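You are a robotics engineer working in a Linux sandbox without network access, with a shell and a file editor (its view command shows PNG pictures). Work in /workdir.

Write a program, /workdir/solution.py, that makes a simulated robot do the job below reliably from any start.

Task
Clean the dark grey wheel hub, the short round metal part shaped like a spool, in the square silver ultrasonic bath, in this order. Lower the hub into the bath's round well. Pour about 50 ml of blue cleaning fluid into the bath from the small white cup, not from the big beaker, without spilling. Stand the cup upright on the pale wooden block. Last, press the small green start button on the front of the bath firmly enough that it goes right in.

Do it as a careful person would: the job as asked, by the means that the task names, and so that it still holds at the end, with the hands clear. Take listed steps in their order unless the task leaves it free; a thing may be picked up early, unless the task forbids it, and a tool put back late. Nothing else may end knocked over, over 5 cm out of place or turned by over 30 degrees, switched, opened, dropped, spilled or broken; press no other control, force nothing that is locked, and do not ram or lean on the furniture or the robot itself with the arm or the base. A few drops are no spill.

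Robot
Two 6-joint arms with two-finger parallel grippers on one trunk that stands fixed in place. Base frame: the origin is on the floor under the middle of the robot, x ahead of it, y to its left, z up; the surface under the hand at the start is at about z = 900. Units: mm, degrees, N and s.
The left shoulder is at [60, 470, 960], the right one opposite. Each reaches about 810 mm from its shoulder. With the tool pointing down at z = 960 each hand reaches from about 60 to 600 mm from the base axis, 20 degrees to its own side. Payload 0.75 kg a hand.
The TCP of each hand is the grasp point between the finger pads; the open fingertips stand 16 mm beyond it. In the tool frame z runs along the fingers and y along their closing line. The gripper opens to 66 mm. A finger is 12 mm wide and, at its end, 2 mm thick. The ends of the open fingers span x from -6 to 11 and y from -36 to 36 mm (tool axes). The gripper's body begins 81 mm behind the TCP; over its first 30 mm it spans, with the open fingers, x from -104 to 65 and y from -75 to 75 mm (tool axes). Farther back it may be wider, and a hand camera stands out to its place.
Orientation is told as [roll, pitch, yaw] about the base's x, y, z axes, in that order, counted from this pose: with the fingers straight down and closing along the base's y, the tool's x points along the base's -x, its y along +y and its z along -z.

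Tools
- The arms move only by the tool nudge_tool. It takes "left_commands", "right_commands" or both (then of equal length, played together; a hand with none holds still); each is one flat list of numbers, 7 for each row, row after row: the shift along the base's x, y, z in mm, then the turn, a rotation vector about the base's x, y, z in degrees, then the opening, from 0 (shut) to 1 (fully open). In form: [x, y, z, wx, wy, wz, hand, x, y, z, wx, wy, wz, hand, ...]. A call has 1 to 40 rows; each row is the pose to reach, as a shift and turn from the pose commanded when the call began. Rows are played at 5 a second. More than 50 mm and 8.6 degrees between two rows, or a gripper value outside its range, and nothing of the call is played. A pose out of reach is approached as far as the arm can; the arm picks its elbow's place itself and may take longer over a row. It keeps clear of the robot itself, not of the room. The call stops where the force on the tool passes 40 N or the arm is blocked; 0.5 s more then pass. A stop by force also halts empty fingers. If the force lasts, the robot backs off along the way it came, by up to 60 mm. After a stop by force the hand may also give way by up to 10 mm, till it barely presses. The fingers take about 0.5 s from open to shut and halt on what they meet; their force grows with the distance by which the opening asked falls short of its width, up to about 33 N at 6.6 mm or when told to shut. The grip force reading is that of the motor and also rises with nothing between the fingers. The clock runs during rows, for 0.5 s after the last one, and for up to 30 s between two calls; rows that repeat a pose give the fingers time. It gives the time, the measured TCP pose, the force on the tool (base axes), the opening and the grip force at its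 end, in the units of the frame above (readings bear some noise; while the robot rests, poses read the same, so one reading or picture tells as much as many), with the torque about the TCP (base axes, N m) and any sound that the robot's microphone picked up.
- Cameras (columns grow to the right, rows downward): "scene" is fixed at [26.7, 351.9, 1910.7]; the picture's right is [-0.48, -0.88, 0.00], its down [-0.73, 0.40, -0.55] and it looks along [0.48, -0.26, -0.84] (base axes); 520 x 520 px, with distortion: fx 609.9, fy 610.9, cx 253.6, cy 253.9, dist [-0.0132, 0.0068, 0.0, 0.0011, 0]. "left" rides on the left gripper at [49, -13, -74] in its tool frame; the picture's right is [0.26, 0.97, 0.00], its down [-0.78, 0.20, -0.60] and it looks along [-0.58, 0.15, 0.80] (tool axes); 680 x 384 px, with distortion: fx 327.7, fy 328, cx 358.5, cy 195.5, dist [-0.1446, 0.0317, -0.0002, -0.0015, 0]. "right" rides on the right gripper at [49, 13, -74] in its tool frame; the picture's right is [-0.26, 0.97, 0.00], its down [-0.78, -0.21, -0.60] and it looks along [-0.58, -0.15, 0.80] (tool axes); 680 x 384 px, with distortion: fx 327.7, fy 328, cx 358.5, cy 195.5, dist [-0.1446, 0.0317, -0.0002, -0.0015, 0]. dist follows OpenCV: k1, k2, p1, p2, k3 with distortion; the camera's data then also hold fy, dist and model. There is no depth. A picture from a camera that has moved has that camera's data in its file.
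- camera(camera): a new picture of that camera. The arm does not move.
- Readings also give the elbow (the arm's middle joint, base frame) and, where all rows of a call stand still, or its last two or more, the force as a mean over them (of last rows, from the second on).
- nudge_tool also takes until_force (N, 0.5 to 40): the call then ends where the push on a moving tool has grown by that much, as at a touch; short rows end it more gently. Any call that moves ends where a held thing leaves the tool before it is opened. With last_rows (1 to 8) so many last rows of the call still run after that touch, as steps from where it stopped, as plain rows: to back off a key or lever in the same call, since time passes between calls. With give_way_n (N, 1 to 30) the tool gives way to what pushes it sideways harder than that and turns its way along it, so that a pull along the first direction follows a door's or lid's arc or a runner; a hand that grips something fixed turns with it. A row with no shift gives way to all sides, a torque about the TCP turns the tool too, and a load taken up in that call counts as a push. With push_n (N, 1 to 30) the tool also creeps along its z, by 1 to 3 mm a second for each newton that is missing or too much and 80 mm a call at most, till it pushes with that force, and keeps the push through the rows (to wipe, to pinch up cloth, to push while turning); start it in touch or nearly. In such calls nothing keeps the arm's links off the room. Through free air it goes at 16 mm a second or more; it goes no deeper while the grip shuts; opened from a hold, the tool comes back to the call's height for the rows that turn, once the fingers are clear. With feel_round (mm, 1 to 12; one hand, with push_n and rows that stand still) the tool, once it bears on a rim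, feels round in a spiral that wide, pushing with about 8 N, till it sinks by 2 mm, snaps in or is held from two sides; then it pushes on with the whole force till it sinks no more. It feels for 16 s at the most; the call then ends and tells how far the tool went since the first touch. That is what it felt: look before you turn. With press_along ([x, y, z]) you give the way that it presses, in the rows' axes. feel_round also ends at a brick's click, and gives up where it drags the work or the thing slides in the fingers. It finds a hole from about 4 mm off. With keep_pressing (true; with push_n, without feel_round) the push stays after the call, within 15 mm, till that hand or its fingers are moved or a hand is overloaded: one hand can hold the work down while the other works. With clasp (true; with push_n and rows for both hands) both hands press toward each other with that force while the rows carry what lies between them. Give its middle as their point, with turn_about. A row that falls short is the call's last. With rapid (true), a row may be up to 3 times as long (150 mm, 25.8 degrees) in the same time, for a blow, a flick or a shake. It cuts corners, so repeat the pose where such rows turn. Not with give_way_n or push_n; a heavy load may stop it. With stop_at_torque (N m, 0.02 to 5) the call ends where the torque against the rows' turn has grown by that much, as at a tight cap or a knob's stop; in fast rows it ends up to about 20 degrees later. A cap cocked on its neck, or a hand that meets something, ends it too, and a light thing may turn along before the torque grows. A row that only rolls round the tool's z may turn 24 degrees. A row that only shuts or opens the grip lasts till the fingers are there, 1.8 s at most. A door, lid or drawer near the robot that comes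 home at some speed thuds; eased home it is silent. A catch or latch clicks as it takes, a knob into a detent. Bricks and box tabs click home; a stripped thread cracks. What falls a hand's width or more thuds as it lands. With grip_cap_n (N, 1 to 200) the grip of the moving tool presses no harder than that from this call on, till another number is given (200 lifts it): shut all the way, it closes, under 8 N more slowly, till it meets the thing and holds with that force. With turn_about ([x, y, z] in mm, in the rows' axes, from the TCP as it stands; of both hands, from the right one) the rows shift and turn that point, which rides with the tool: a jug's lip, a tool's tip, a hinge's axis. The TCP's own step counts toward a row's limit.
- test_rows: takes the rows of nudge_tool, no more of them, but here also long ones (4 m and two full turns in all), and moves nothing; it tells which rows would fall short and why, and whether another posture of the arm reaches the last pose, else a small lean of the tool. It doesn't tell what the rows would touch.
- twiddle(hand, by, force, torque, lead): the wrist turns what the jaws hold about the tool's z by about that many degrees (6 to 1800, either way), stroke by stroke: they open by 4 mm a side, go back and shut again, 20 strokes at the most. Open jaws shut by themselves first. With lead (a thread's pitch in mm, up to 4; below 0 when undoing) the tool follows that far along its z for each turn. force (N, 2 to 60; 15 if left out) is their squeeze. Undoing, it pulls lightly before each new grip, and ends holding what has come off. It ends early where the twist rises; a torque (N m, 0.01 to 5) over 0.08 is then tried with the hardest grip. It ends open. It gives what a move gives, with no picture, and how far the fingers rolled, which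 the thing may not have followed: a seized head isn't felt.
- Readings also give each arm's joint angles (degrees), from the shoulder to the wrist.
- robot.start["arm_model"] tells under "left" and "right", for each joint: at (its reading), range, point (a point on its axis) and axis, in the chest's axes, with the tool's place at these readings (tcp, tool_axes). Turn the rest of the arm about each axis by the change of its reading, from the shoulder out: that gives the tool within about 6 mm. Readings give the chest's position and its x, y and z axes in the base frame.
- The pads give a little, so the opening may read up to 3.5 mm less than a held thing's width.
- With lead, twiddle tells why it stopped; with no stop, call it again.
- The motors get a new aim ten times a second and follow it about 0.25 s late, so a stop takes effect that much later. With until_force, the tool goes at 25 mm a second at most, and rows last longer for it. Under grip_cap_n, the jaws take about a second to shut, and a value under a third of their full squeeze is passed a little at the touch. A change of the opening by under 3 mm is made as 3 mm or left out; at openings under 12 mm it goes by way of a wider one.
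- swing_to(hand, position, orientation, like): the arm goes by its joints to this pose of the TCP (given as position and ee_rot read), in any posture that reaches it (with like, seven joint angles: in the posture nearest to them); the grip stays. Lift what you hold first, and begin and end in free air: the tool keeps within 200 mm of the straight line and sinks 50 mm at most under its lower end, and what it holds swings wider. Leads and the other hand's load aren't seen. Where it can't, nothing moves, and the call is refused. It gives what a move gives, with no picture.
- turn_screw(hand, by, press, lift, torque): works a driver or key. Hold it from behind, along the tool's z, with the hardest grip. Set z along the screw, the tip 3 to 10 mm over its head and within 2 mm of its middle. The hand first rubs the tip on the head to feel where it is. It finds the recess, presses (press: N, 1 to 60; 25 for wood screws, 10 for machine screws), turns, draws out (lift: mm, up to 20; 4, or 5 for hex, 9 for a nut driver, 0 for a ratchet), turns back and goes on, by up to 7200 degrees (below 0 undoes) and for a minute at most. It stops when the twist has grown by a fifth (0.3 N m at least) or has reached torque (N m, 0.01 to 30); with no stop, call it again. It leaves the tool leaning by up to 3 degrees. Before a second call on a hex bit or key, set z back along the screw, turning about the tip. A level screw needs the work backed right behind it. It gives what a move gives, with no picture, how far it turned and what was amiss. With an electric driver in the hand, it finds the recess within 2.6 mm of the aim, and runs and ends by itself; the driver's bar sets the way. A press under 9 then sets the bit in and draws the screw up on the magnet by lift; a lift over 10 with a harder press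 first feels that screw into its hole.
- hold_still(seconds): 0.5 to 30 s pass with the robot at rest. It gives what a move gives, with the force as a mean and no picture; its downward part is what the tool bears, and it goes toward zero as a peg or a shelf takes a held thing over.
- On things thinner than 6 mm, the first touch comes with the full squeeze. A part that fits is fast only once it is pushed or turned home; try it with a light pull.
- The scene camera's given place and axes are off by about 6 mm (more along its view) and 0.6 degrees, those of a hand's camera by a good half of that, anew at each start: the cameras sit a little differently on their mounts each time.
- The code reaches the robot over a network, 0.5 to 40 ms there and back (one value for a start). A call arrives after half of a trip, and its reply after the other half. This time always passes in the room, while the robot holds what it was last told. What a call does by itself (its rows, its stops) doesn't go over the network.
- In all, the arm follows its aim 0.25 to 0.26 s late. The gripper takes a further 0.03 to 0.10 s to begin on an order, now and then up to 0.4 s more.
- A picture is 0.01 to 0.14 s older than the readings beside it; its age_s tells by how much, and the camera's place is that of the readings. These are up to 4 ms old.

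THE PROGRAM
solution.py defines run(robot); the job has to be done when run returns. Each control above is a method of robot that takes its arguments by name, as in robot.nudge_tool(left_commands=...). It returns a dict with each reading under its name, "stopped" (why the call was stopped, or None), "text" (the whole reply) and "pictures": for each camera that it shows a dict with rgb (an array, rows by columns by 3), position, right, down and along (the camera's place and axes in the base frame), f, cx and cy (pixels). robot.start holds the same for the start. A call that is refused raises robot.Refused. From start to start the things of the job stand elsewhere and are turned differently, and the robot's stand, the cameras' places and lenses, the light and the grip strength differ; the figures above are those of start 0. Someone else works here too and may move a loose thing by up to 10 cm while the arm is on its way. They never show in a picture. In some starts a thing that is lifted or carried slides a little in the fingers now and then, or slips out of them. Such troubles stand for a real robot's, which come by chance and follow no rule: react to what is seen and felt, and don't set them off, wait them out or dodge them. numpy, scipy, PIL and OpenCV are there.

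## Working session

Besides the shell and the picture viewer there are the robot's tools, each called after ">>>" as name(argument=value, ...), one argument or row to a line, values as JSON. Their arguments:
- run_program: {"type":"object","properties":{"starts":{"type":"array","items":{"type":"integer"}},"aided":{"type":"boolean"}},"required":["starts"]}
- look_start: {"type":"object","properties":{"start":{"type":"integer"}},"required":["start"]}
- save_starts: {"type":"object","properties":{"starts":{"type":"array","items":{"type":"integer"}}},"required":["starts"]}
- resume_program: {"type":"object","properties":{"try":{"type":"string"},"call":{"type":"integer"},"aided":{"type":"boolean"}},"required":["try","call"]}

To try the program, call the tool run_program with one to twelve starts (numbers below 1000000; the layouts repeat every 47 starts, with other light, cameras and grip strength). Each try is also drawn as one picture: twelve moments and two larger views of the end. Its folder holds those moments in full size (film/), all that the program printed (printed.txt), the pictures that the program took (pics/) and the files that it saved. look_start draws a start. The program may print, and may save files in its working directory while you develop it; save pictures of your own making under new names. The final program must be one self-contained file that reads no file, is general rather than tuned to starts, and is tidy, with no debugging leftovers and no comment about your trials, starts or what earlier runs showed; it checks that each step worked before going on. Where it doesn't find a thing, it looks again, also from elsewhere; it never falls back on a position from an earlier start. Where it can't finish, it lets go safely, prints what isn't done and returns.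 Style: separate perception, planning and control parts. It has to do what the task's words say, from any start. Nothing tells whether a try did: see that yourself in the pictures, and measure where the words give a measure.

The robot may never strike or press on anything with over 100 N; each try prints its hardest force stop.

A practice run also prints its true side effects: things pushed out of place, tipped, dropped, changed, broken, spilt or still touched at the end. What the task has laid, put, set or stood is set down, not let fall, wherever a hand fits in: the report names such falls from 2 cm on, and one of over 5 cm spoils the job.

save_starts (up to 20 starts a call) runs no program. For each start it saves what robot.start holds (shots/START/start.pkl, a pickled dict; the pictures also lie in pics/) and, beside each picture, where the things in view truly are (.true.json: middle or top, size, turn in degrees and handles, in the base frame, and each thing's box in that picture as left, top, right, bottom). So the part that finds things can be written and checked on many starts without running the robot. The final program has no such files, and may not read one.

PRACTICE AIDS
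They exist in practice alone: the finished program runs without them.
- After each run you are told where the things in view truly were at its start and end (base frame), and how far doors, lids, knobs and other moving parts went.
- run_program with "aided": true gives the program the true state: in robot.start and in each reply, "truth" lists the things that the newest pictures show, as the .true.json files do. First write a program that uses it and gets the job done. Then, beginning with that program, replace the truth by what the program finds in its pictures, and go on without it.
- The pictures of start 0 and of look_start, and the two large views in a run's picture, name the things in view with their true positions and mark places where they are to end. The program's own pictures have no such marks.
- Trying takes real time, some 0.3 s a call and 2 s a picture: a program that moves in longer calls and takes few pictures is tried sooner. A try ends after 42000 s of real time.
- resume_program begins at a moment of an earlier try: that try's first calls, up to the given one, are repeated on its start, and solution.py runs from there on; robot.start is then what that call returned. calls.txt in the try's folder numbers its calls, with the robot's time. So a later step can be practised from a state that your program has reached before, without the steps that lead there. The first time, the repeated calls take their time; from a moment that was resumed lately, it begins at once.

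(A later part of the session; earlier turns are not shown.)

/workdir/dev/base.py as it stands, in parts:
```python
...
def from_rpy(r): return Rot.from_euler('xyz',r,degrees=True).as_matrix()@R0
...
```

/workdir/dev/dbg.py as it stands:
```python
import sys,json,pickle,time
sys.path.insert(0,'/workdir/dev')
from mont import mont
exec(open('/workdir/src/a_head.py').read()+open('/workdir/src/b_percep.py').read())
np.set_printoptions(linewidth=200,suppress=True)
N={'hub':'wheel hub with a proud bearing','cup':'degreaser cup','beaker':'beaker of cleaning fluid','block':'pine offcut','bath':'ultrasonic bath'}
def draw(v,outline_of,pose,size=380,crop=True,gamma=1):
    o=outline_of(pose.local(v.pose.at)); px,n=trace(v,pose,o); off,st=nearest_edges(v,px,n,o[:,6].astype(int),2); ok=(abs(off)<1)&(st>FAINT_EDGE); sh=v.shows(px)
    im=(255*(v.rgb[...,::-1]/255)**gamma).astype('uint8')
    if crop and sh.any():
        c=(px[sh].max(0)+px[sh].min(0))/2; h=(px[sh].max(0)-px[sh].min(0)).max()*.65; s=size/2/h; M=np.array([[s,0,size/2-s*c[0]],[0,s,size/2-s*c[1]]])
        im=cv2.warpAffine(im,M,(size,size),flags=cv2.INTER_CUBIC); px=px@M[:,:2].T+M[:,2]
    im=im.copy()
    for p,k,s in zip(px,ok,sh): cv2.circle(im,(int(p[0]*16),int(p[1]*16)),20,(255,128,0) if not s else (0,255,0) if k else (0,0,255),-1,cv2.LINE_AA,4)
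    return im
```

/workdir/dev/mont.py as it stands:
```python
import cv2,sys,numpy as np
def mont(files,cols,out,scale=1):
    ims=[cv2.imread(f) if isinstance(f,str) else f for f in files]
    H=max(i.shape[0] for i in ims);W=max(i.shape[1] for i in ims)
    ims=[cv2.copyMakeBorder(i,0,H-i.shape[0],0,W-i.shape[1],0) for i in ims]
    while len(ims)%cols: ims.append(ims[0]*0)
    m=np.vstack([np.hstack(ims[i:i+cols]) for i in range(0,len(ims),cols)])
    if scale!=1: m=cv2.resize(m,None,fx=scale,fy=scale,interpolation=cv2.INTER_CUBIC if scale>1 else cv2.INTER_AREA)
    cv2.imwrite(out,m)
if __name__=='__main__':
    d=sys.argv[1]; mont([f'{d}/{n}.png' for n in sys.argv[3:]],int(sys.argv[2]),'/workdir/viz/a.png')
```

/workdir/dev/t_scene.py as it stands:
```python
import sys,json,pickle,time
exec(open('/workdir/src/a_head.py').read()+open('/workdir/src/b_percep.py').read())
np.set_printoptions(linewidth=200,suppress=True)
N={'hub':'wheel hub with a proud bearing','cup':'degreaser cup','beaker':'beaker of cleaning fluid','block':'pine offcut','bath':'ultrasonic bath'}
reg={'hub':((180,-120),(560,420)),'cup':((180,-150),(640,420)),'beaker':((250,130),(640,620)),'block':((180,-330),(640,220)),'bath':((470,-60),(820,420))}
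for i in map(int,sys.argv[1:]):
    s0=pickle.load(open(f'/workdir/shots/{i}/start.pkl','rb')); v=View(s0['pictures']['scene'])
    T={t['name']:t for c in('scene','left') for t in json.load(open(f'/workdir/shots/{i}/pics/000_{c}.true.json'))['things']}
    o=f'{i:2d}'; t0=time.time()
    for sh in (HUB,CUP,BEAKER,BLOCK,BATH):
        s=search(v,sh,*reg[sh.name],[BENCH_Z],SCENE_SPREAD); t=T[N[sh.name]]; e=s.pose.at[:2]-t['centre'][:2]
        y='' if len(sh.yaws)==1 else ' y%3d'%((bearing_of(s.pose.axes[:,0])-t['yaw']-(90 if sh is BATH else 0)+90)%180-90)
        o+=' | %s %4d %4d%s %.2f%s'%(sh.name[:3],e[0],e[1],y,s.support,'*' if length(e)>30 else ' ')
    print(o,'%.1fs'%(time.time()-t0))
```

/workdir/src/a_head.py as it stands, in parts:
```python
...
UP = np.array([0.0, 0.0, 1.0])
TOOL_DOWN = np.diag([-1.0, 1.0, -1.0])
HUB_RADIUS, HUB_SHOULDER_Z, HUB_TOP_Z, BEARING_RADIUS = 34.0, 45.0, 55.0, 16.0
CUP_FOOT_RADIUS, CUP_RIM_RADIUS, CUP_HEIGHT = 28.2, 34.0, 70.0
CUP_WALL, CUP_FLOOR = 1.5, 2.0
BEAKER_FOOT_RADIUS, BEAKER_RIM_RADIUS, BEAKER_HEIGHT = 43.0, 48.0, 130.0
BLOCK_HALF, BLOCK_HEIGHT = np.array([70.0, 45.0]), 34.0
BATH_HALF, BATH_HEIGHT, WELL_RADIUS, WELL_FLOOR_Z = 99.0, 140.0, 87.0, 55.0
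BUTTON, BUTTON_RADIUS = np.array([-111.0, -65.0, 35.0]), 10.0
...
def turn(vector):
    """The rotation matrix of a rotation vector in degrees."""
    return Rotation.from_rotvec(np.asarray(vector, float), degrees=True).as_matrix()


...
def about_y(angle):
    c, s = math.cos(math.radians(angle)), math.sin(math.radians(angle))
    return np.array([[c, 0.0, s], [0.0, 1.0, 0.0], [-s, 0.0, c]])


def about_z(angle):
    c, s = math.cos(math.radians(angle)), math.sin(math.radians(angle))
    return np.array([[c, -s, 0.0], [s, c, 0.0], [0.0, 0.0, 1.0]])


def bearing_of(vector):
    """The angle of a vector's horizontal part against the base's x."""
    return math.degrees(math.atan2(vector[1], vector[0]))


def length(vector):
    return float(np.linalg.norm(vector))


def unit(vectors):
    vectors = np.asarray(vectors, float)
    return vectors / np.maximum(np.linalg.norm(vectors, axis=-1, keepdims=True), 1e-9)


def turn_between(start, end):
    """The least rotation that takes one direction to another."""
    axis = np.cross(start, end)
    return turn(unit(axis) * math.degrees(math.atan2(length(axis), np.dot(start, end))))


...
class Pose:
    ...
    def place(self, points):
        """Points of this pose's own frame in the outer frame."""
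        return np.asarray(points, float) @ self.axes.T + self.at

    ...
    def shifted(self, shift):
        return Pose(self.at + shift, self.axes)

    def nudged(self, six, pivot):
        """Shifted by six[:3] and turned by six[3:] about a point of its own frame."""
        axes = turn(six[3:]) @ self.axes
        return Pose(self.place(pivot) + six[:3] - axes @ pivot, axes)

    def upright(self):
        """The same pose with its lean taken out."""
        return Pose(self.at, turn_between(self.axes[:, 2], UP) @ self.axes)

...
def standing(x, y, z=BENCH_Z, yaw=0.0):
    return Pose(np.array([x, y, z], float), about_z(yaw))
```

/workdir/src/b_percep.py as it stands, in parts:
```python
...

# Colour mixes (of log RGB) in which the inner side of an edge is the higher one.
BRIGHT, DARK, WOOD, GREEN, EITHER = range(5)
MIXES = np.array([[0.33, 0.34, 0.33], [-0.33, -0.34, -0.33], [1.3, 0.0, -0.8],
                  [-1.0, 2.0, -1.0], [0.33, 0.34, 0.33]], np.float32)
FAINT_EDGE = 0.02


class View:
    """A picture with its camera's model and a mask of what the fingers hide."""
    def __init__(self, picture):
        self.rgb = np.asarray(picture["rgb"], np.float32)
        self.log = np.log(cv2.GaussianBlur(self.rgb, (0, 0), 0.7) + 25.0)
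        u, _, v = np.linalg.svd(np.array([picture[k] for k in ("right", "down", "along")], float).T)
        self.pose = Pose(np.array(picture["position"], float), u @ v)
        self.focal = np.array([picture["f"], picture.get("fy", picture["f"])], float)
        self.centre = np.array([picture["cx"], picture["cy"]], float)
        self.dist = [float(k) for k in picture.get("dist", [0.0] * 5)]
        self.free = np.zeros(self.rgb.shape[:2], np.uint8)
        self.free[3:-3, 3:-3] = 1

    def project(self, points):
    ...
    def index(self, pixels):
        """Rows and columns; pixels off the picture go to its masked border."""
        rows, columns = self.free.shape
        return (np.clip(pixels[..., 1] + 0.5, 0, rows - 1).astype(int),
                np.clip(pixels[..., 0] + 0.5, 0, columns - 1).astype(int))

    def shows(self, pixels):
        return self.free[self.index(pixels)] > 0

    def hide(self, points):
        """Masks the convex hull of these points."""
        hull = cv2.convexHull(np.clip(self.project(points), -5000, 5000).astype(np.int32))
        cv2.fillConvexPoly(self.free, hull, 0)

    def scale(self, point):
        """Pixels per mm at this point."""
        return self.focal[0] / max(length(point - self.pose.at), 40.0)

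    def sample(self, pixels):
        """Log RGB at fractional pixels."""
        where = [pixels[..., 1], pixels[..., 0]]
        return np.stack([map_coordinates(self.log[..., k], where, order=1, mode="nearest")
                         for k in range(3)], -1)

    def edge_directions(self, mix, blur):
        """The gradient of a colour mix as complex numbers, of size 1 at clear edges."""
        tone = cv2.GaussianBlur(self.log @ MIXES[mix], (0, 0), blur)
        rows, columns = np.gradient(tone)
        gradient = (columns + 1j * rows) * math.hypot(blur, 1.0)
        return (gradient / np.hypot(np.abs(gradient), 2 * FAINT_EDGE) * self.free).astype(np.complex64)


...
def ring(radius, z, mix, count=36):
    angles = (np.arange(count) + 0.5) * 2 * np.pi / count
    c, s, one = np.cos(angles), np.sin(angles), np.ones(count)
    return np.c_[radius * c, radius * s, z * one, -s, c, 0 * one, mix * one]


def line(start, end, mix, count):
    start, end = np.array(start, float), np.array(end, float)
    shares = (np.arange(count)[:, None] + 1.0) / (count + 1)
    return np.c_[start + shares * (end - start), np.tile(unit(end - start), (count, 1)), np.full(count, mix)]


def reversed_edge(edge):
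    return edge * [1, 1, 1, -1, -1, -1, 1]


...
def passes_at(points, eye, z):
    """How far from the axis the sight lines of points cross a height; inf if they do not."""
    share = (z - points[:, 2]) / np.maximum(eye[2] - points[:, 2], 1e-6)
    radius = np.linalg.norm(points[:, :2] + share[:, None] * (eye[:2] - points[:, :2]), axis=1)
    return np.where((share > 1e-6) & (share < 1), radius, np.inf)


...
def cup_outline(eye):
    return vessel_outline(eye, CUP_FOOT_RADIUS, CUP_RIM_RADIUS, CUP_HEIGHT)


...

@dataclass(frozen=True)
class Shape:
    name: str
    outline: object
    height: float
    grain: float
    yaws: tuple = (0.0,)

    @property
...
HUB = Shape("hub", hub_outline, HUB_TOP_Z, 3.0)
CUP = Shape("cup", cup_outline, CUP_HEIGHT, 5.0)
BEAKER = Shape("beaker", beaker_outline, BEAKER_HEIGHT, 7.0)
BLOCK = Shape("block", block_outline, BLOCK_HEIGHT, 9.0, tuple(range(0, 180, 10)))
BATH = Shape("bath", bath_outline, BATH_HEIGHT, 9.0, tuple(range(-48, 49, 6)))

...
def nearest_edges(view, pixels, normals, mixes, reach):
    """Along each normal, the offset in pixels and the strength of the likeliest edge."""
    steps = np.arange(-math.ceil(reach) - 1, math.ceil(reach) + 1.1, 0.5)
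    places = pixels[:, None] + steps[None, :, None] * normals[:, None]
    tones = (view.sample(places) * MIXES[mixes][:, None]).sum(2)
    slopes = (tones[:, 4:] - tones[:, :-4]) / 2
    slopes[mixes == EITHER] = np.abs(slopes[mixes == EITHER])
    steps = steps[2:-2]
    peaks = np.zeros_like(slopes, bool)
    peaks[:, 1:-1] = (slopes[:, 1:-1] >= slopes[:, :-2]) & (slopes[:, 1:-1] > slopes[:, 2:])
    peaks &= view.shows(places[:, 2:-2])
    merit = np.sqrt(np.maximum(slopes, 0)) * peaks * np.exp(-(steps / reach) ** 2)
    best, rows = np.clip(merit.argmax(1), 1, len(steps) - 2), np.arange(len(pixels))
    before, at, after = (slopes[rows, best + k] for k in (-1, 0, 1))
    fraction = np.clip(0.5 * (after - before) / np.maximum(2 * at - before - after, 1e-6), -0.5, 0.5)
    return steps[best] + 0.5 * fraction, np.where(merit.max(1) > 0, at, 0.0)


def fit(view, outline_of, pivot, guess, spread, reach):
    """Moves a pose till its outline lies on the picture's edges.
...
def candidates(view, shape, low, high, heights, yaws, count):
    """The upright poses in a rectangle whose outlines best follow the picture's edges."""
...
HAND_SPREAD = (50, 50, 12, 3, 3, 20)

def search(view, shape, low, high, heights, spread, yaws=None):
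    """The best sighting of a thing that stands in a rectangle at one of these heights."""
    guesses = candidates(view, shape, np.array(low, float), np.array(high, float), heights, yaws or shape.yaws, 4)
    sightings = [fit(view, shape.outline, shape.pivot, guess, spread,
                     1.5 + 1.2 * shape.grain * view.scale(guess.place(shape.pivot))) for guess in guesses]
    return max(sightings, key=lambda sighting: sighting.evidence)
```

View /workdir/viz/a.png

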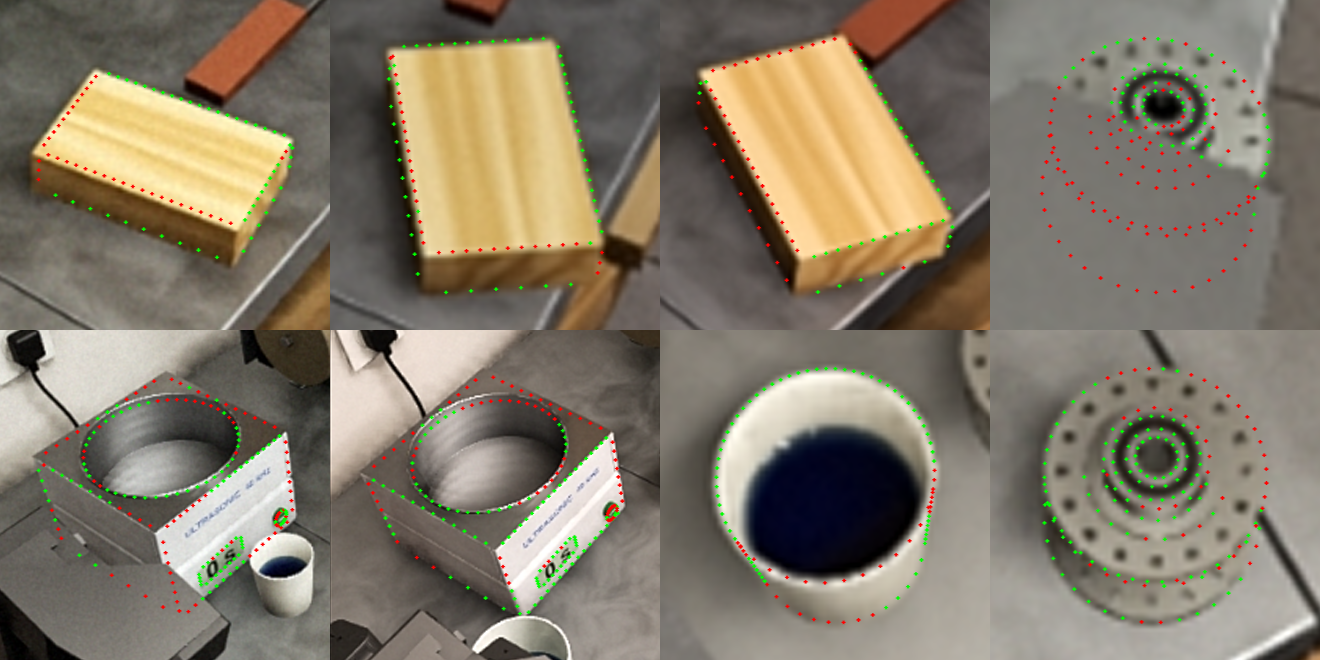

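```bash
cd /workdir; python3 - <<'E'
s=open('src/b_percep.py').read()
s=s.replace("# Colour mixes (of log RGB) in which","# Colour mixes in which")
s=s.replace("[1.3, 0.0, -0.8]","[1.2, 0.0, -0.9]")
s=s.replace("""        self.log = np.log(cv2.GaussianBlur(self.rgb, (0, 0), 0.7) + 25.0)
""","""        self.smooth = cv2.GaussianBlur(self.rgb, (0, 0), 0.7)
""")
s=s.replace('"""Log RGB at fractional pixels."""','"""RGB at fractional pixels."""').replace("self.log[..., k]","self.smooth[..., k]")
s=s.replace("cv2.GaussianBlur(self.log @ MIXES[mix], (0, 0), blur)","cv2.GaussianBlur(np.log(self.smooth + NOISE_FLOOR) @ MIXES[mix], (0, 0), blur)")
s=s.replace("FAINT_EDGE = 0.02\n","FAINT_EDGE = 0.02\nNOISE_FLOOR = 25.0\n")
s=s.replace("""    tones = (view.sample(places) * MIXES[mixes][:, None]).sum(2)
""","""    colours = view.sample(places)
    tones = (colours * MIXES[mixes][:, None]).sum(2) / (colours.mean((1, 2))[:, None] + NOISE_FLOOR)
""")
s=s.replace("""@dataclass(frozen=True)
class Shape:
    name: str
    outline: object
    height: float
    grain: float
    yaws: tuple = (0.0,)
""","""def colours_at(view, pose, points):
    pixels = view.project(pose.place(points))
    return view.sample(pixels[view.shows(pixels)])


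def any_colour(view, pose):
    return 1.0


def wood_colour(view, pose):
    \"\"\"How much of the block's top is pale yellow.\"\"\"
    shares = np.linspace(-0.85, 0.85, 7)
    points = [(x * BLOCK_HALF[0], y * BLOCK_HALF[1], BLOCK_HEIGHT) for x in shares for y in shares]
    red, green, blue = colours_at(view, pose, points).T
    return float(np.mean((blue < 0.85 * red) & (green > 0.66 * red) & (red > 110))) if len(red) else 0.0


def white_rim(radius, height):
    def share(view, pose):
        colours = colours_at(view, pose, ring(radius - 1.5, height - 0.5, BRIGHT)[:, :3])
        white = (colours.min(1) > 0.7 * colours.max(1)) & (colours.max(1) > 80)
        return float(white.mean()) if len(white) else 0.0
    return share


@dataclass(frozen=True)
class Shape:
    name: str
    outline: object
    height: float
    grain: float  # step of the search for it
    colour: object = any_colour
    yaws: tuple = (0.0,)
""")
s=s.replace('CUP_HEIGHT, 5.0)','CUP_HEIGHT, 5.0, white_rim(CUP_RIM_RADIUS, CUP_HEIGHT))').replace('BEAKER_HEIGHT, 7.0)','BEAKER_HEIGHT, 7.0, white_rim(BEAKER_RIM_RADIUS, BEAKER_HEIGHT))')
s=s.replace("BLOCK_HEIGHT, 9.0, tuple","BLOCK_HEIGHT, 9.0, wood_colour, tuple").replace("BATH_HEIGHT, 9.0, tuple","BATH_HEIGHT, 9.0, any_colour, tuple")
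i=s.index("def search(")
s=s[:i]+'''def refine(view, shape, guess, spread, reach):
    sighting = fit(view, shape.outline, shape.pivot, guess, spread, reach)
    return replace(sighting, support=sighting.support * min(1.0, shape.colour(view, sighting.pose) / 0.8))


def search(view, shape, low, high, heights, spread, yaws=None):
    """The best sighting of a thing that stands in a rectangle at one of these heights."""
    guesses = candidates(view, shape, np.array(low, float), np.array(high, float), heights, yaws or shape.yaws, 6)
    sightings = [refine(view, shape, guess, spread, 1.5 + 1.2 * shape.grain * view.scale(guess.place(shape.pivot)))
                 for guess in guesses]
    return max(sightings, key=lambda sighting: sighting.evidence)


# ----------------------------------------------------------------------------
# Perception: the hand in its own camera
# ----------------------------------------------------------------------------

FULL_OPENING = 66.0
FINGER_TIP_X, FINGER_TIP_Z = (-2.0, 8.5), 16.0
# Corners of a finger in the tool frame, with y counted from its tip's inner face.
FINGER_BLADE = np.array([[-2, 0, 16], [8.5, 0, 16], [8.5, 2.5, 16], [-19.5, 4.6, -35], [21, 4.6, -35],
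                         [21.5, 19, -35], [-19.5, 19, -35]], float)
FINGER_ROOT = np.array([[x, y, z] for y in (1.5, 34.0) for x, z in ((24.5, -38), (29, -48), (29, -62), (-26, -52))])


def finger_points(corners, side, opening):
    return (corners + [0, opening / 2, 0]) * [1, side, 1]


def fingers_outline(opening):
    corners = np.array([[-19.5, 5.0, -35], [-2, 0.4, 16], [8.5, 0.4, 16], [8, 2.3, 16], [17, 13, -20]])
    edges = []
    for side in (1, -1):
        a, b, c, d, e = finger_points(corners, side, opening)
        edge = np.vstack([line(a, b, DARK, 24), line(b, c, DARK, 7), line(d, e, DARK, 20)])
        edges.append(reversed_edge(edge) if side > 0 else edge)
    return np.vstack(edges)


def true_mount(view, tool, opening):
    """Where the camera truly sits on the hand, judged by the open fingers; None if they are unclear."""
    outline, pivot = fingers_outline(opening), tool.local(view.pose.at)
    starts = [tool.shifted(tool.axes @ shift) for shift in np.vstack([np.zeros(3), 5 * np.eye(3), -5 * np.eye(3)])]
    best = max((fit(view, lambda eye: outline, pivot, start, (6, 6, 6, 0.35, 0.35, 0.35), 14) for start in starts),
               key=lambda sighting: sighting.support)
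    return best.pose.inverse() @ view.pose if best.support > 0.55 else None


def hide_fingers(view, tool, opening):
    for side in (1, -1):
        for corners in (FINGER_BLADE, FINGER_ROOT):
            view.hide(tool.place(finger_points(corners, side, opening)))
    view.free = cv2.erode(view.free, np.ones((7, 7), np.uint8))


# ----------------------------------------------------------------------------
# Perception: the fluid in the cup
# ----------------------------------------------------------------------------

def cup_bore(z):
    """The cup's inner radius at a height."""
    return CUP_FOOT_RADIUS - CUP_WALL + (CUP_RIM_RADIUS - CUP_FOOT_RADIUS) * z / CUP_HEIGHT


def cup_lining():
    """Points that cover the inside of the cup."""
    wall = [ring(cup_bore(z), z, 0, 120)[:, :3] for z in np.arange(CUP_FLOOR + 0.5, CUP_HEIGHT - 1, 0.5)]
    floor = [ring(r, CUP_FLOOR, 0, int(4 * r) + 1)[:, :3] for r in np.arange(0.5, cup_bore(0), 1.0)]
    return np.vstack(wall + floor)


def fluid_volume(up, level):
    """The ml in the cup below the plane up . point = level, in the cup's frame."""
    slices = np.linspace(CUP_FLOOR, CUP_HEIGHT, 137)
    z = (slices[1:] + slices[:-1]) / 2
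    radius = cup_bore(z)
    chord = np.clip((level - up[2] * z) / max(length(up[:2]), 1e-6) / radius, -1, 1)
    areas = radius ** 2 * (np.pi - np.arccos(chord) + chord * np.sqrt(1 - chord ** 2))
    return float(areas.sum() * (slices[1] - slices[0]) / 1000)


def volume_kept(tilt):
    """The ml that stay in the cup at this tilt."""
    up = about_y(-tilt) @ UP
    return fluid_volume(up, up @ [cup_bore(CUP_HEIGHT), 0, CUP_HEIGHT])


def tilt_keeping(volume):
    tilts = np.arange(95.0, 0.0, -1.0)
    return float(np.interp(volume, [volume_kept(tilt) + 1e-6 * (95 - tilt) for tilt in tilts], tilts))


@dataclass(frozen=True)
class Fluid:
    up: np.ndarray  # normal of its surface in the cup's frame
    level: float
    misfit: float  # share of the cup's inside that looks otherwise

    @property
    def volume(self):
        return fluid_volume(self.up, self.level)

    @property
    def tilt(self):
        return math.degrees(math.acos(np.clip(self.up[2], -1, 1)))


def measure_fluid(view, cup, up, up_spread):
    """Fits the plane that parts the cup's dark blue inside from its white inside; None if that is hidden.

    up is the expected normal in the cup's frame, up_spread how many degrees it may be off.
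    """
    points = cup_lining()
    pixels = view.project(cup.place(points))
    seen = view.shows(pixels) & (passes_at(points, cup.local(view.pose.at), CUP_HEIGHT) < cup_bore(CUP_HEIGHT) - 2)
    if seen.sum() < 500:
        return None
    points, red = points[seen], view.sample(pixels[seen])[:, 0]
    wet = np.clip((0.55 - red / max(np.percentile(red, 85), 80.0)) / 0.3, 0, 1)
    heights = points @ up
    order = np.argsort(heights)
    level = heights[order][np.cumsum(wet[order] - 0.5).argmax()]
    across = np.linalg.svd(up[None])[2][1:]

    def plane(x):
        return unit(up + np.radians(x[:2]) @ across), x[2]

    def errors(x, softness):
        normal, height = plane(x)
        return np.r_[0.5 + 0.5 * np.tanh((height - points @ normal) / softness) - wet, 0.5 * x[:2] / up_spread]

    x = np.array([0.0, 0.0, level])
    for softness in (3.0, 0.8):
        x = least_squares(errors, x, args=(softness,)).x
    return Fluid(*plane(x), float(np.mean(np.abs(errors(x, 0.8)[:-2]) > 0.6)))


def standing_cup(view, sighting, spread):
    """Sharpens a sighting of the upright cup by its fluid's edge, and measures the fluid."""
    pose, fluid = sighting.pose, None
    for up_spread in (10.0, 1.0, 0.3):
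        fluid = measure_fluid(view, pose, UP, up_spread)
        if fluid is None:
            break
        height = fluid.level / fluid.up[2]
        shore = ring(cup_bore(height), height, DARK, 60)

        def outline(eye):
            return np.vstack([cup_outline(eye), shore[passes_at(shore, eye, CUP_HEIGHT) < cup_bore(CUP_HEIGHT) - 1]])

        pose = fit(view, outline, CUP.pivot, pose, spread, 6).pose
    return replace(sighting, pose=pose), fluid


'''
open('src/b_percep.py','w').write(s)
E
cat > src/c_plan.py <<'E'
# ----------------------------------------------------------------------------
# Planning: the arm's kinematics
# ----------------------------------------------------------------------------

JOINTS = [0, 1, 3, 4, 5, 6]  # the six of the seven told joints that move


def aim(heading, tilt, rolled=False):
    """Tool axes that point outward by tilt from straight down; rolled puts the camera on top."""
    return about_z(heading) @ about_y(-tilt) @ TOOL_DOWN @ about_z(180.0 * rolled)


class Kinematics:
    """A waist, two links in a vertical plane and a three-axis wrist that stays bent one way."""

    def __init__(self, start, side):
        model = start["arm_model"][side]
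        shoulder, elbow, wrist = (np.array(model["point"][k], float) for k in (1, 3, 5))
        self.shoulder = np.array(start["chest position"], float) + shoulder
        self.upper, self.fore = length(elbow - shoulder), length(wrist - elbow)
        self.hand = length(np.array(model["tcp"]) - wrist)
        sense = float(np.sign(model["axis"][0][2]))
        self.senses = np.array([sense, 1, 1, sense, 1, sense])
        outward = (elbow - shoulder) @ about_z(sense * model["at"][0])[:, 0]
        self.crank = math.degrees(math.atan2(outward, elbow[2] - shoulder[2])) - model["at"][1]
        self.limits = np.array(model["range"], float)[JOINTS]
        self.limits[2, 0], self.limits[4, 0] = self.crank, 0.0

    def read(self, angles):
        return np.array(angles, float)[JOINTS] * self.senses

    def elbow(self, q):
        return self.shoulder + (about_z(q[0]) @ about_y(q[1] + self.crank))[:, 2] * self.upper

    def forward(self, q):
        forearm = about_z(q[0]) @ about_y(q[1] + q[2])
        axes = forearm @ about_z(q[3]) @ about_y(q[4]) @ about_z(q[5])
        return Pose(self.elbow(q) + forearm[:, 2] * self.fore + axes[:, 2] * self.hand, axes)

    def inverse(self, pose):
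        """The joint angles for a tool pose; a pose too far off gives the stretched arm."""
        wrist = pose.at - pose.axes[:, 2] * self.hand - self.shoulder
        cosine = (wrist @ wrist - self.upper ** 2 - self.fore ** 2) / (2 * self.upper * self.fore)
        bend = math.acos(np.clip(cosine, -1, 1))
        rise = (math.atan2(length(wrist[:2]), wrist[2])
                - math.atan2(self.fore * math.sin(bend), self.upper + self.fore * math.cos(bend)))
        waist = bearing_of(wrist)
        rest = (about_z(waist) @ about_y(math.degrees(rise + bend))).T @ pose.axes
        return np.array([waist, math.degrees(rise) - self.crank, math.degrees(bend) + self.crank,
                         bearing_of(rest[:, 2]), math.degrees(math.acos(np.clip(rest[2, 2], -1, 1))),
                         bearing_of([-rest[2, 0], rest[2, 1]])])

    def spare(self, pose):
        """By how many degrees the joints stay off their ends, the stretched arm and the straight wrist."""
        q = self.inverse(pose)
        return float(min((q - self.limits[:, 0] - [6, 4, 11, 7, 14, 7]).min(), (self.limits[:, 1] - 7 - q).min()))

    def heading(self, point):
        return bearing_of(point - self.shoulder)

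    def distance(self, point):
        return length((point - self.shoulder)[:2])

    def outward(self, point):
        return about_z(self.heading(point))[:, 0]

    def leaned(self, pose, pivot, most):
        """The pose, pitched up about a point by the least angle that brings it in reach; None if none does."""
        axis = np.cross(self.outward(pivot), UP)
        for angle in np.arange(0.0, most + 0.1, 1.0):
            tipped = pose.nudged(np.r_[0, 0, 0, axis * angle], pose.local(pivot))
            if self.spare(tipped) > 0:
                return tipped
        return None


# ----------------------------------------------------------------------------
# Planning: clearance
# ----------------------------------------------------------------------------

def lattice(xs, ys, zs):
    return np.array([(x, y, z) for x in xs for y in ys for z in zs], float)


HAND_BODY = np.vstack([
    lattice((-32, 26), np.linspace(-75, 75, 7), (-78, -120)),  # the fingers' rail
    lattice((-26, 26), (-35, 0, 35), (-150, -185, -220)),  # the wrist
    lattice((50,), (-22, 0, 22), (-62, -82)), lattice((66,), (-22, 0, 22), (-71,)),  # the camera
    [(x, y, z) for x, z in ((-107, -113), (-98, -87), (-80, -78), (-72, -130)) for y in (-22, 22)]])  # the bracket
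HUB_BODY = np.vstack([ring(HUB_RADIUS, z, 0, 16)[:, :3] for z in (0.0, 42.0)])
CUP_BODY = np.vstack([ring(CUP_FOOT_RADIUS, 0.0, 0, 16)[:, :3], ring(CUP_RIM_RADIUS, CUP_HEIGHT, 0, 16)[:, :3]])


def hand_points(tool, opening):
    blade = np.vstack([FINGER_BLADE, (FINGER_BLADE[[0, 1]] + FINGER_BLADE[[6, 5]]) / 2, FINGER_ROOT])
    return tool.place(np.vstack([HAND_BODY, finger_points(blade, 1, opening), finger_points(blade, -1, opening)]))


def arm_points(kinematics, tool, opening):
    wrist, elbow = tool.at - tool.axes[:, 2] * kinematics.hand, kinematics.elbow(kinematics.inverse(tool))
    forearm = wrist + np.linspace(0, 0.7, 5)[:, None] * (elbow - wrist) - 35 * UP
    sideways = 30 * np.cross(kinematics.outward(wrist), UP)
    return np.vstack([hand_points(tool, opening), forearm + sideways, forearm - sideways])


def gaps(shape, pose, points):
    """How far each point is from a standing thing; below zero inside it."""
    local = pose.upright().local(points)
    radius, above = np.linalg.norm(local[:, :2], axis=1), local[:, 2] - shape.height
    if shape in (BLOCK, BATH):
        beyond = np.abs(local[:, :2]) - (BLOCK_HALF if shape is BLOCK else BATH_HALF + 1)
        beside = np.linalg.norm(np.maximum(beyond, 0), axis=1) + np.minimum(beyond.max(1), 0)
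        if shape is BATH:
            beside = np.maximum(beside, WELL_RADIUS - radius)
    else:
        beside = radius - (BEAKER_RIM_RADIUS if shape is BEAKER else CUP_RIM_RADIUS)
    return np.hypot(np.maximum(beside, 0), np.maximum(above, 0)) + np.minimum(np.maximum(beside, above), 0)


def clearance(points, things, skip=()):
    return min([gaps(shape, pose, points).min() for shape, pose in things.items() if shape not in skip] + [100.0])


def merit(kinematics, poses, opening, things, skip=()):
    """How good a row of tool poses is: by its clearance, then by its joints' room; None if out of reach."""
    spare = min(kinematics.spare(pose) for pose in poses)
    if spare <= 0:
        return None
    room = clearance(np.vstack([arm_points(kinematics, pose, opening) for pose in poses]), things, skip)
    return min(room, 15.0) + 0.2 * min(room, 40.0) + 0.3 * min(spare, 12.0)


def best_of(options):
    """The plan with the highest merit among (merit, plan) pairs; None if there is none."""
    options = [option for option in options if option[0] is not None]
    return max(options, key=lambda option: option[0])[1] if options else None


# ----------------------------------------------------------------------------
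# Planning: hand poses for the steps
# ----------------------------------------------------------------------------

HUB_OPENING, CUP_GRIP_TILT, PRESS_TILT = 43.0, 45.0, 56.0
ROLLED_SWINGS = (20, 12, 28, 36, 45, 55)  # heading against the arm's plane; without it the last joint is at its end


def hub_grip(heading, tilt):
    """The tool in the hub's frame: the fingertips' low corners beside the bearing, on the shoulder."""
    axes = aim(heading, tilt)
    return Pose(UP * HUB_SHOULDER_Z - axes @ [FINGER_TIP_X[1], 0, FINGER_TIP_Z], axes)


def cup_grip(heading):
    """The tool in the cup's frame: the fingers round its narrow foot, the camera over its mouth."""
    axes = aim(heading, CUP_GRIP_TILT, rolled=True)
    return Pose(about_z(heading) @ [2.0, 0, 13.0] - axes @ [FINGER_TIP_X[0], 0, FINGER_TIP_Z], axes)


def on(thing, grip):
    """A grip that is given along the base's axes, set on a thing as it was seen."""
    return Pose(thing.at, turn_between(UP, thing.axes[:, 2])) @ grip


def backed(pose, back, up=0.0):
    return pose.shifted(-back * pose.axes[:, 2] + up * UP)


def plan_hub_grip(kinematics, things, tilt):
    hub, options = things[HUB].upright(), []
    for swing in range(-45, 46, 15):
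        heading = kinematics.heading(hub.at) + swing
        grip = on(hub, hub_grip(heading, tilt))
        value = merit(kinematics, [grip, backed(grip, 50, 10)], FULL_OPENING, things, [HUB])
        options.append((value and value - 0.05 * abs(swing), heading))
    return best_of(options)


def plan_cup_grip(kinematics, things, sides=(1, -1)):
    """The heading of the grip and to which side of the arm's plane it swings."""
    cup, options = things[CUP].upright(), []
    for side in sides:
        for rank, swing in enumerate(ROLLED_SWINGS):
            heading = kinematics.heading(cup.at) + side * swing
            grip = on(cup, cup_grip(heading))
            value = merit(kinematics, [grip, backed(grip, 60), backed(grip, 0, 75)], FULL_OPENING, things, [CUP])
            options.append((value and value - 0.3 * rank - (side != sides[0]), (heading, side)))
    return best_of(options)


def turned_to(tool, heading):
    """A tool pose in a round thing's frame, turned about that thing's axis to this heading."""
    return standing(0, 0, 0, heading - bearing_of(tool.axes[:, 2])) @ tool


def plan_well(kinematics, bath, grip):
    """The merit and the tool poses of the best way from over the well down to its floor."""
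    bath, options = bath.upright(), []
    for nearer in (0, 10, 20, 28, 35):
        for swing in (0, -10, 10, -20, 20):
            spot = bath.at - nearer * kinematics.outward(bath.at)
            tool = turned_to(grip, kinematics.heading(spot) + swing)
            way = []
            for height in (0, 25, 55, 85, 112):
                foot = spot + (WELL_FLOOR_Z + height) * UP
                way.append(kinematics.leaned(tool.shifted(foot), foot + 25 * UP, 10 if height == 0 else 28))
                if way[-1] is None:
                    break
            else:
                hubs = [pose @ grip.inverse() for pose in way]
                way[0] = way[0].shifted(UP * HUB_RADIUS * math.sin(math.radians(hubs[0].lean)))
                hand = min(gaps(BATH, bath, hand_points(pose, HUB_OPENING)).min() for pose in way)
                load = min(gaps(BATH, bath, hub.place(HUB_BODY)).min() for hub in hubs)
                value = min(hand, 15.0) + 0.7 * min(load, 25.0) - 0.7 * hubs[0].lean - 0.03 * abs(swing) - 0.02 * nearer
                options.append((value, (value, way[::-1])))
    return best_of(options) or (None, None)


def plan_hub_tilt(kinematics, bath):
    """How far the hand has to tilt on the hub so that it reaches into the well."""
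    return best_of([(plan_well(kinematics, bath, hub_grip(0, tilt))[0], tilt) for tilt in (25, 30, 35)])


@dataclass(frozen=True, eq=False)
class Pour:
    """Tips the held cup sideways with its lip kept over one spot of the well."""
    grip: Pose  # the tool in the frame of the cup, heading along its x
    side: int
    spot: np.ndarray
    heading: float
    veer: float  # degrees of heading for each degree of tilt

    def tool(self, tilt):
        axes = about_z(self.heading + self.veer * tilt) @ turn([-self.side * tilt, 0, 0])
        lip = np.array([0.0, self.side * CUP_RIM_RADIUS, CUP_HEIGHT])
        cup = Pose(self.spot - axes @ lip, axes)
        lowest = min(cup.place(CUP_BODY)[:, 2].min(), hand_points(cup @ self.grip, 60.0)[:, 2].min())
        return cup.shifted(UP * (self.spot[2] + 24 - lowest)) @ self.grip


def plan_pour(kinematics, bath, grip, side, first_tilt, last_tilt):
    """The pour nearest to the well's middle that the arm can do over this range of tilts."""
    options = []
    for nearer in (0, 12, 24, 36, 46):
        for swing in (15, 25, 35, 45, 60):
            for veer in (0.0, 0.25, 0.5):
                heading = kinematics.heading(bath.at) + side * swing
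                spot = (bath.at + BATH_HEIGHT * UP - nearer * kinematics.outward(bath.at)
                        - 8 * side * about_z(heading)[:, 1])
                pour = Pour(turned_to(grip, 0.0), side, spot, heading, side * veer)
                spare = min(kinematics.spare(pour.tool(tilt).shifted(8 * UP))
                            for tilt in np.linspace(first_tilt, last_tilt, 5))
                if spare > 0:
                    options.append((min(spare, 12.0) - 0.4 * nearer - 2 * veer, pour))
    return best_of(options)


def plan_stand(kinematics, things, grip, side, spots):
    """The tool pose that stands the held cup on the best of these (cost, spot) pairs; None if none is in reach."""
    options = []
    for cost, spot in spots:
        for rank, swing in enumerate(ROLLED_SWINGS):
            tool = turned_to(grip, kinematics.heading(spot) + side * swing)
            down = kinematics.leaned(tool.shifted(spot), spot, 7)
            over = kinematics.leaned(tool.shifted(spot + 45 * UP), spot + 45 * UP, 18)
            if down and over:
                lean = (down @ grip.inverse()).lean
                down = down.shifted(UP * CUP_FOOT_RADIUS * math.sin(math.radians(lean)))
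                value = merit(kinematics, [over, backed(down, 60)], FULL_OPENING, things, [CUP])
                options.append((value and value - cost - 1.5 * lean - 0.3 * rank, (over, down)))
    return best_of(options)


def block_spots(block):
    """Places on the block that bear the cup's whole foot, the middle at the least cost."""
    return [(0.15 * abs(x) + 0.5 * abs(y), block.upright().place([x, y, BLOCK_HEIGHT]))
            for x in (0, -16, 16, -32, 32) for y in (0, -8, 8)]


def press_pose(bath, heading, rolled_by=0.0):
    """The tool with the shut fingertips' foremost corner on the middle of the button."""
    axes = aim(heading, PRESS_TILT) @ about_z(rolled_by)
    return Pose(bath.place(BUTTON) - axes @ [FINGER_TIP_X[0], 0, FINGER_TIP_Z], axes)


def plan_press(kinematics, things):
    bath, options = things[BATH].upright(), []
    inward = bath.axes[:, 0]
    for swing in range(-30, 31, 5):
        heading = bearing_of(inward) + swing
        pose = press_pose(bath, heading)
        way = [pose, pose.shifted(-25 * inward), backed(pose.shifted(-25 * inward), 70, 20)]
        value = merit(kinematics, way, FULL_OPENING, things, [BATH])
        options.append((value and value - 0.15 * abs(swing), heading))
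    return best_of(options)


E
cat >> dev/dbg.py <<'E'
exec(open('/workdir/src/c_plan.py').read())
def layout(i):
    s0=pickle.load(open(f'/workdir/shots/{i}/start.pkl','rb'))
    T={t['name']:t for c in('scene','left') for t in json.load(open(f'/workdir/shots/{i}/pics/000_{c}.true.json'))['things']}
    return s0,{sh:standing(*T[N[sh.name]]['centre'][:2],900,T[N[sh.name]]['yaw']+(90 if sh is BATH else 0)) for sh in (HUB,CUP,BEAKER,BLOCK,BATH)}
E
cat > dev/t_plan.py <<'E'
exec(open('/workdir/dev/dbg.py').read())
for i in map(int,sys.argv[1:]):
    s0,th=layout(i); K=Kinematics(s0,'left'); t0=time.time()
    tilt=plan_hub_tilt(K,th[BATH]); g=hub_grip(0,tilt); val,way=plan_well(K,th[BATH],g); hub=way[-1]@g.inverse()
    h=plan_hub_grip(K,th,tilt); o=f'{i:2d} D{K.distance(th[BATH].at):.0f} tilt {tilt} near {length((hub.at-th[BATH].at)[:2]):.0f} lean {hub.lean:.0f}/{(way[0]@g.inverse()).lean:.0f} hand {min(gaps(BATH,th[BATH],hand_points(p,43)).min() for p in way):.0f} sw {h-K.heading(th[HUB].at):.0f} cl {clearance(arm_points(K,on(th[HUB],hub_grip(h,tilt)),66),th,[HUB]):.0f}'
    del th[HUB]; h,side=plan_cup_grip(K,th); o+=f' | cup sw {h-K.heading(th[CUP].at):.0f} cl {clearance(arm_points(K,on(th[CUP],cup_grip(h)),66),th,[CUP]):.0f}'
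    p=plan_pour(K,th[BATH],cup_grip(0),side,28,80); o+=' | pour '+('None' if p is None else f'{length((p.spot-th[BATH].at)[:2]):.0f} sw {p.heading-K.heading(th[BATH].at):.0f} {p.veer}')
    r=plan_stand(K,th,cup_grip(0),side,block_spots(th[BLOCK]))
    if r: c=r[1]@cup_grip(0).inverse(); o+=f' | blk {th[BLOCK].local(c.at)[:2].round()} lean {c.lean:.0f}'
    else: o+=' | blk None'
    th[CUP]=Pose(th[BLOCK].at+34*UP,np.eye(3)); h=plan_press(K,th); o+=' | press '+('None' if h is None else f'{h-bearing_of(th[BATH].axes[:,0]):.0f} cl {clearance(arm_points(K,press_pose(th[BATH],h),66),th,[BATH]):.0f} q5 {K.inverse(press_pose(th[BATH],h))[4]:.0f}')
    print(o)
print(time.time()-t0, K.crank,K.upper,K.fore,K.hand, K.forward(K.read(s0['left_joint angles'])).at,s0['left_position'])
E
python3 dev/t_plan.py 0 1 2 4 6 7 13 14 16 17 18 22 26 27 28 30 34 36; cat > dev/t3.py <<'E'
exec(open('/workdir/dev/dbg.py').read())
from base import from_rpy
for i in range(4):
  s0,th=layout(i)
  for side in ('left','right'):
    v=View(s0['pictures'][side]); tool=Pose(np.array(s0[side+'_position']),from_rpy(s0[side+'_ee_rot'])); m=true_mount(v,tool,66); print(None if m is None else (m.at-tool.local(v.pose.at)).round(1),end=' ')
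print()
for run,k in (('004',0),('003',3),('005',0)):
    r=[e for e in pickle.load(open(f'/workdir/runs/{run}_start0/log.pkl','rb')) if e[0]=='pic'][k][3]; v=View(r['pictures']['left'])
    s=search(v,CUP,(470,50),(540,120),[890.,900.,910.],HAND_SPREAD); s2,f=standing_cup(v,s,HAND_SPREAD); print(s.support,s.pose.at.round(1),s.pose.axes[:,2].round(3),s2.pose.at.round(1),s2.pose.axes[:,2].round(3),f.volume,f.level,f.tilt,f.misfit)
print([(t,round(volume_kept(t))) for t in range(0,95,10)])
E
python3 dev/t3.py;  python3 dev/t_scene.py 12 21 27 14 35
```

```text
 0 D698 tilt 35 near 20 lean 1/13 hand -1 sw 0 cl 94 | cup sw -20 cl 67 | pour 35 sw -15 -0.5 | blk [0. 0.] lean 0 | press 20 cl 61 q5 26
 1 D567 tilt 25 near 0 lean 0/0 hand 15 sw 0 cl 75 | cup sw 28 cl 87 | pour 8 sw 60 0.0 | blk [0. 0.] lean 0 | press 0 cl 72 q5 40
 2 D672 tilt 30 near 20 lean 0/12 hand 5 sw 0 cl 82 | cup sw 20 cl 49 | pour 13 sw 15 0.5 | blk [0. 0.] lean 0 | press 20 cl 52 q5 40
 4 D642 tilt 25 near 0 lean 1/14 hand 14 sw 0 cl 100 | cup sw 28 cl 46 | pour 8 sw 25 0.5 | blk [0. 0.] lean 6 | press 0 cl 100 q5 48
 6 D707 tilt 35 near 19 lean 3/15 hand -2 sw 0 cl 100 | cup sw 20 cl 72 | pour 45 sw 15 0.5 | blk [-32.  -0.] lean 7 | press 0 cl 97 q5 40
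 7 D653 tilt 25 near 9 lean 2/15 hand 11 sw -15 cl 43 | cup sw 28 cl 100 | pour 11 sw 25 0.5 | blk [0. 0.] lean 0 | press 0 cl 50 q5 40
13 D673 tilt 30 near 20 lean 0/12 hand 5 sw 0 cl 89 | cup sw 20 cl 53 | pour 13 sw 15 0.5 | blk [-32.  -0.] lean 0 | press 0 cl 100 q5 24
14 D594 tilt 25 near 0 lean 0/5 hand 15 sw 0 cl 68 | cup sw 28 cl 100 | pour 8 sw 60 0.0 | blk [0. 0.] lean 0 | press 0 cl 47 q5 60
16 D668 tilt 25 near 8 lean 5/18 hand 9 sw 0 cl 45 | cup sw 20 cl 99 | pour 8 sw 15 0.5 | blk [0. 0.] lean 0 | press 10 cl 100 q5 28
17 D708 tilt 35 near 19 lean 3/16 hand -2 sw 0 cl 57 | cup sw 12 cl 42 | pour 45 sw 15 0.5 | blk [0. 0.] lean 0 | press 0 cl 87 q5 51
18 D597 tilt 25 near 0 lean 0/5 hand 15 sw 0 cl 96 | cup sw 28 cl 64 | pour 8 sw 45 0.25 | blk [0. 0.] lean 0 | press 0 cl 43 q5 24
22 D639 tilt 25 near 0 lean 1/14 hand 14 sw 0 cl 56 | cup sw 28 cl 59 | pour 8 sw 25 0.5 | blk [0. 0.] lean 0 | press 0 cl 80 q5 30
26 D713 tilt 35 near 18 lean 4/16 hand -1 sw 0 cl 65 | cup sw 20 cl 54 | pour 45 sw 15 0.5 | blk [0. 0.] lean 0 | press 25 cl 52 q5 38
27 D698 tilt 35 near 20 lean 1/13 hand -1 sw 0 cl 75 | cup sw 28 cl 51 | pour 35 sw 15 0.5 | blk [0. 0.] lean 0 | press 0 cl 100 q5 40
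28 D677 tilt 30 near 20 lean 0/13 hand 5 sw 0 cl 90 | cup sw 28 cl 65 | pour 13 sw 15 0.5 | blk [0. 0.] lean 0 | press 0 cl 64 q5 28
30 D706 tilt 35 near 19 lean 2/14 hand -2 sw 45 cl 16 | cup sw 20 cl 100 | pour 45 sw 15 0.5 | blk [0. 0.] lean 0 | press 0 cl 22 q5 26
34 D707 tilt 35 near 19 lean 3/15 hand -0 sw 0 cl 62 | cup sw 28 cl 69 | pour 45 sw 15 0.5 | blk [0. 0.] lean 0 | press 25 cl 54 q5 43
36 D699 tilt 35 near 20 lean 1/13 hand -1 sw 0 cl 96 | cup sw 20 cl 49 | pour 35 sw 15 0.5 | blk [0. 0.] lean 0 | press 0 cl 82 q5 30
0.43495678901672363 11.22583196229849 305.8949329426691 300.06940863740175 199.80643132792295 [ 300.61378643  469.57987476 1157.45785482] [300.4, 469.6, 1157.4]
[ 0.3 -0.7 -1.4] [ 2.9  3.3 -9. ] [ 4.3  0.3 -1. ] [-0.1  2.  -3.3] [-4.5 -2.6  1.9] [ 1.3  3.6 -2.1] [2.4 1.3 1.5] [-1.7  0.7 -0.1] 
0.9895833134651184 [504.4 100.  894.5] [ 0.007 -0.024  1.   ] [504.1 100.2 894.3] [ 0.012 -0.027  1.   ] 89.16759774236276 37.19015954012053 4.875401708077213 0.008134441762760347
12 | hub   14    6 0.74  | cup   18    5 0.91  | bea  171 -130 0.33* | blo   16    5 y  0 0.85  | bat   19    7 y  1 0.63  1.8s
21 | hub   13   -8 0.75  | cup   17   -8 0.78  | bea  171 -231 0.41* | blo -152 -126 y 82 0.59* | bat   16   -1 y  2 0.50  1.8s
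27 | hub   -2    0 0.77  | cup   -1    0 0.80  | bea   82 -139 0.34* | blo   -2    0 y  0 0.84  | bat   -2    2 y  0 0.79  1.3s
14 | hub    0    6 0.71  | cup    0    8 0.78  | bea    0    9 0.84  | blo    0    7 y  0 0.26  | bat    0    5 y  0 0.81  1.4s
35 | hub  -10   -6 0.41  | cup  -10   -8 0.79  | bea  156 -103 0.32* | blo  -10   -7 y  0 0.85  | bat  -11   -4 y  0 0.83  1.8sTraceback (most recent call last):
  File "/workdir/dev/t3.py", line 9, in <module>
    r=[e for e in pickle.load(open(f'/workdir/runs/{run}_start0/log.pkl','rb')) if e[0]=='pic'][k][3]; v=View(r['pictures']['left'])
                                                                                                              ~~~~~~~~~~~~~^^^^^^^^
KeyError: 'left'
```

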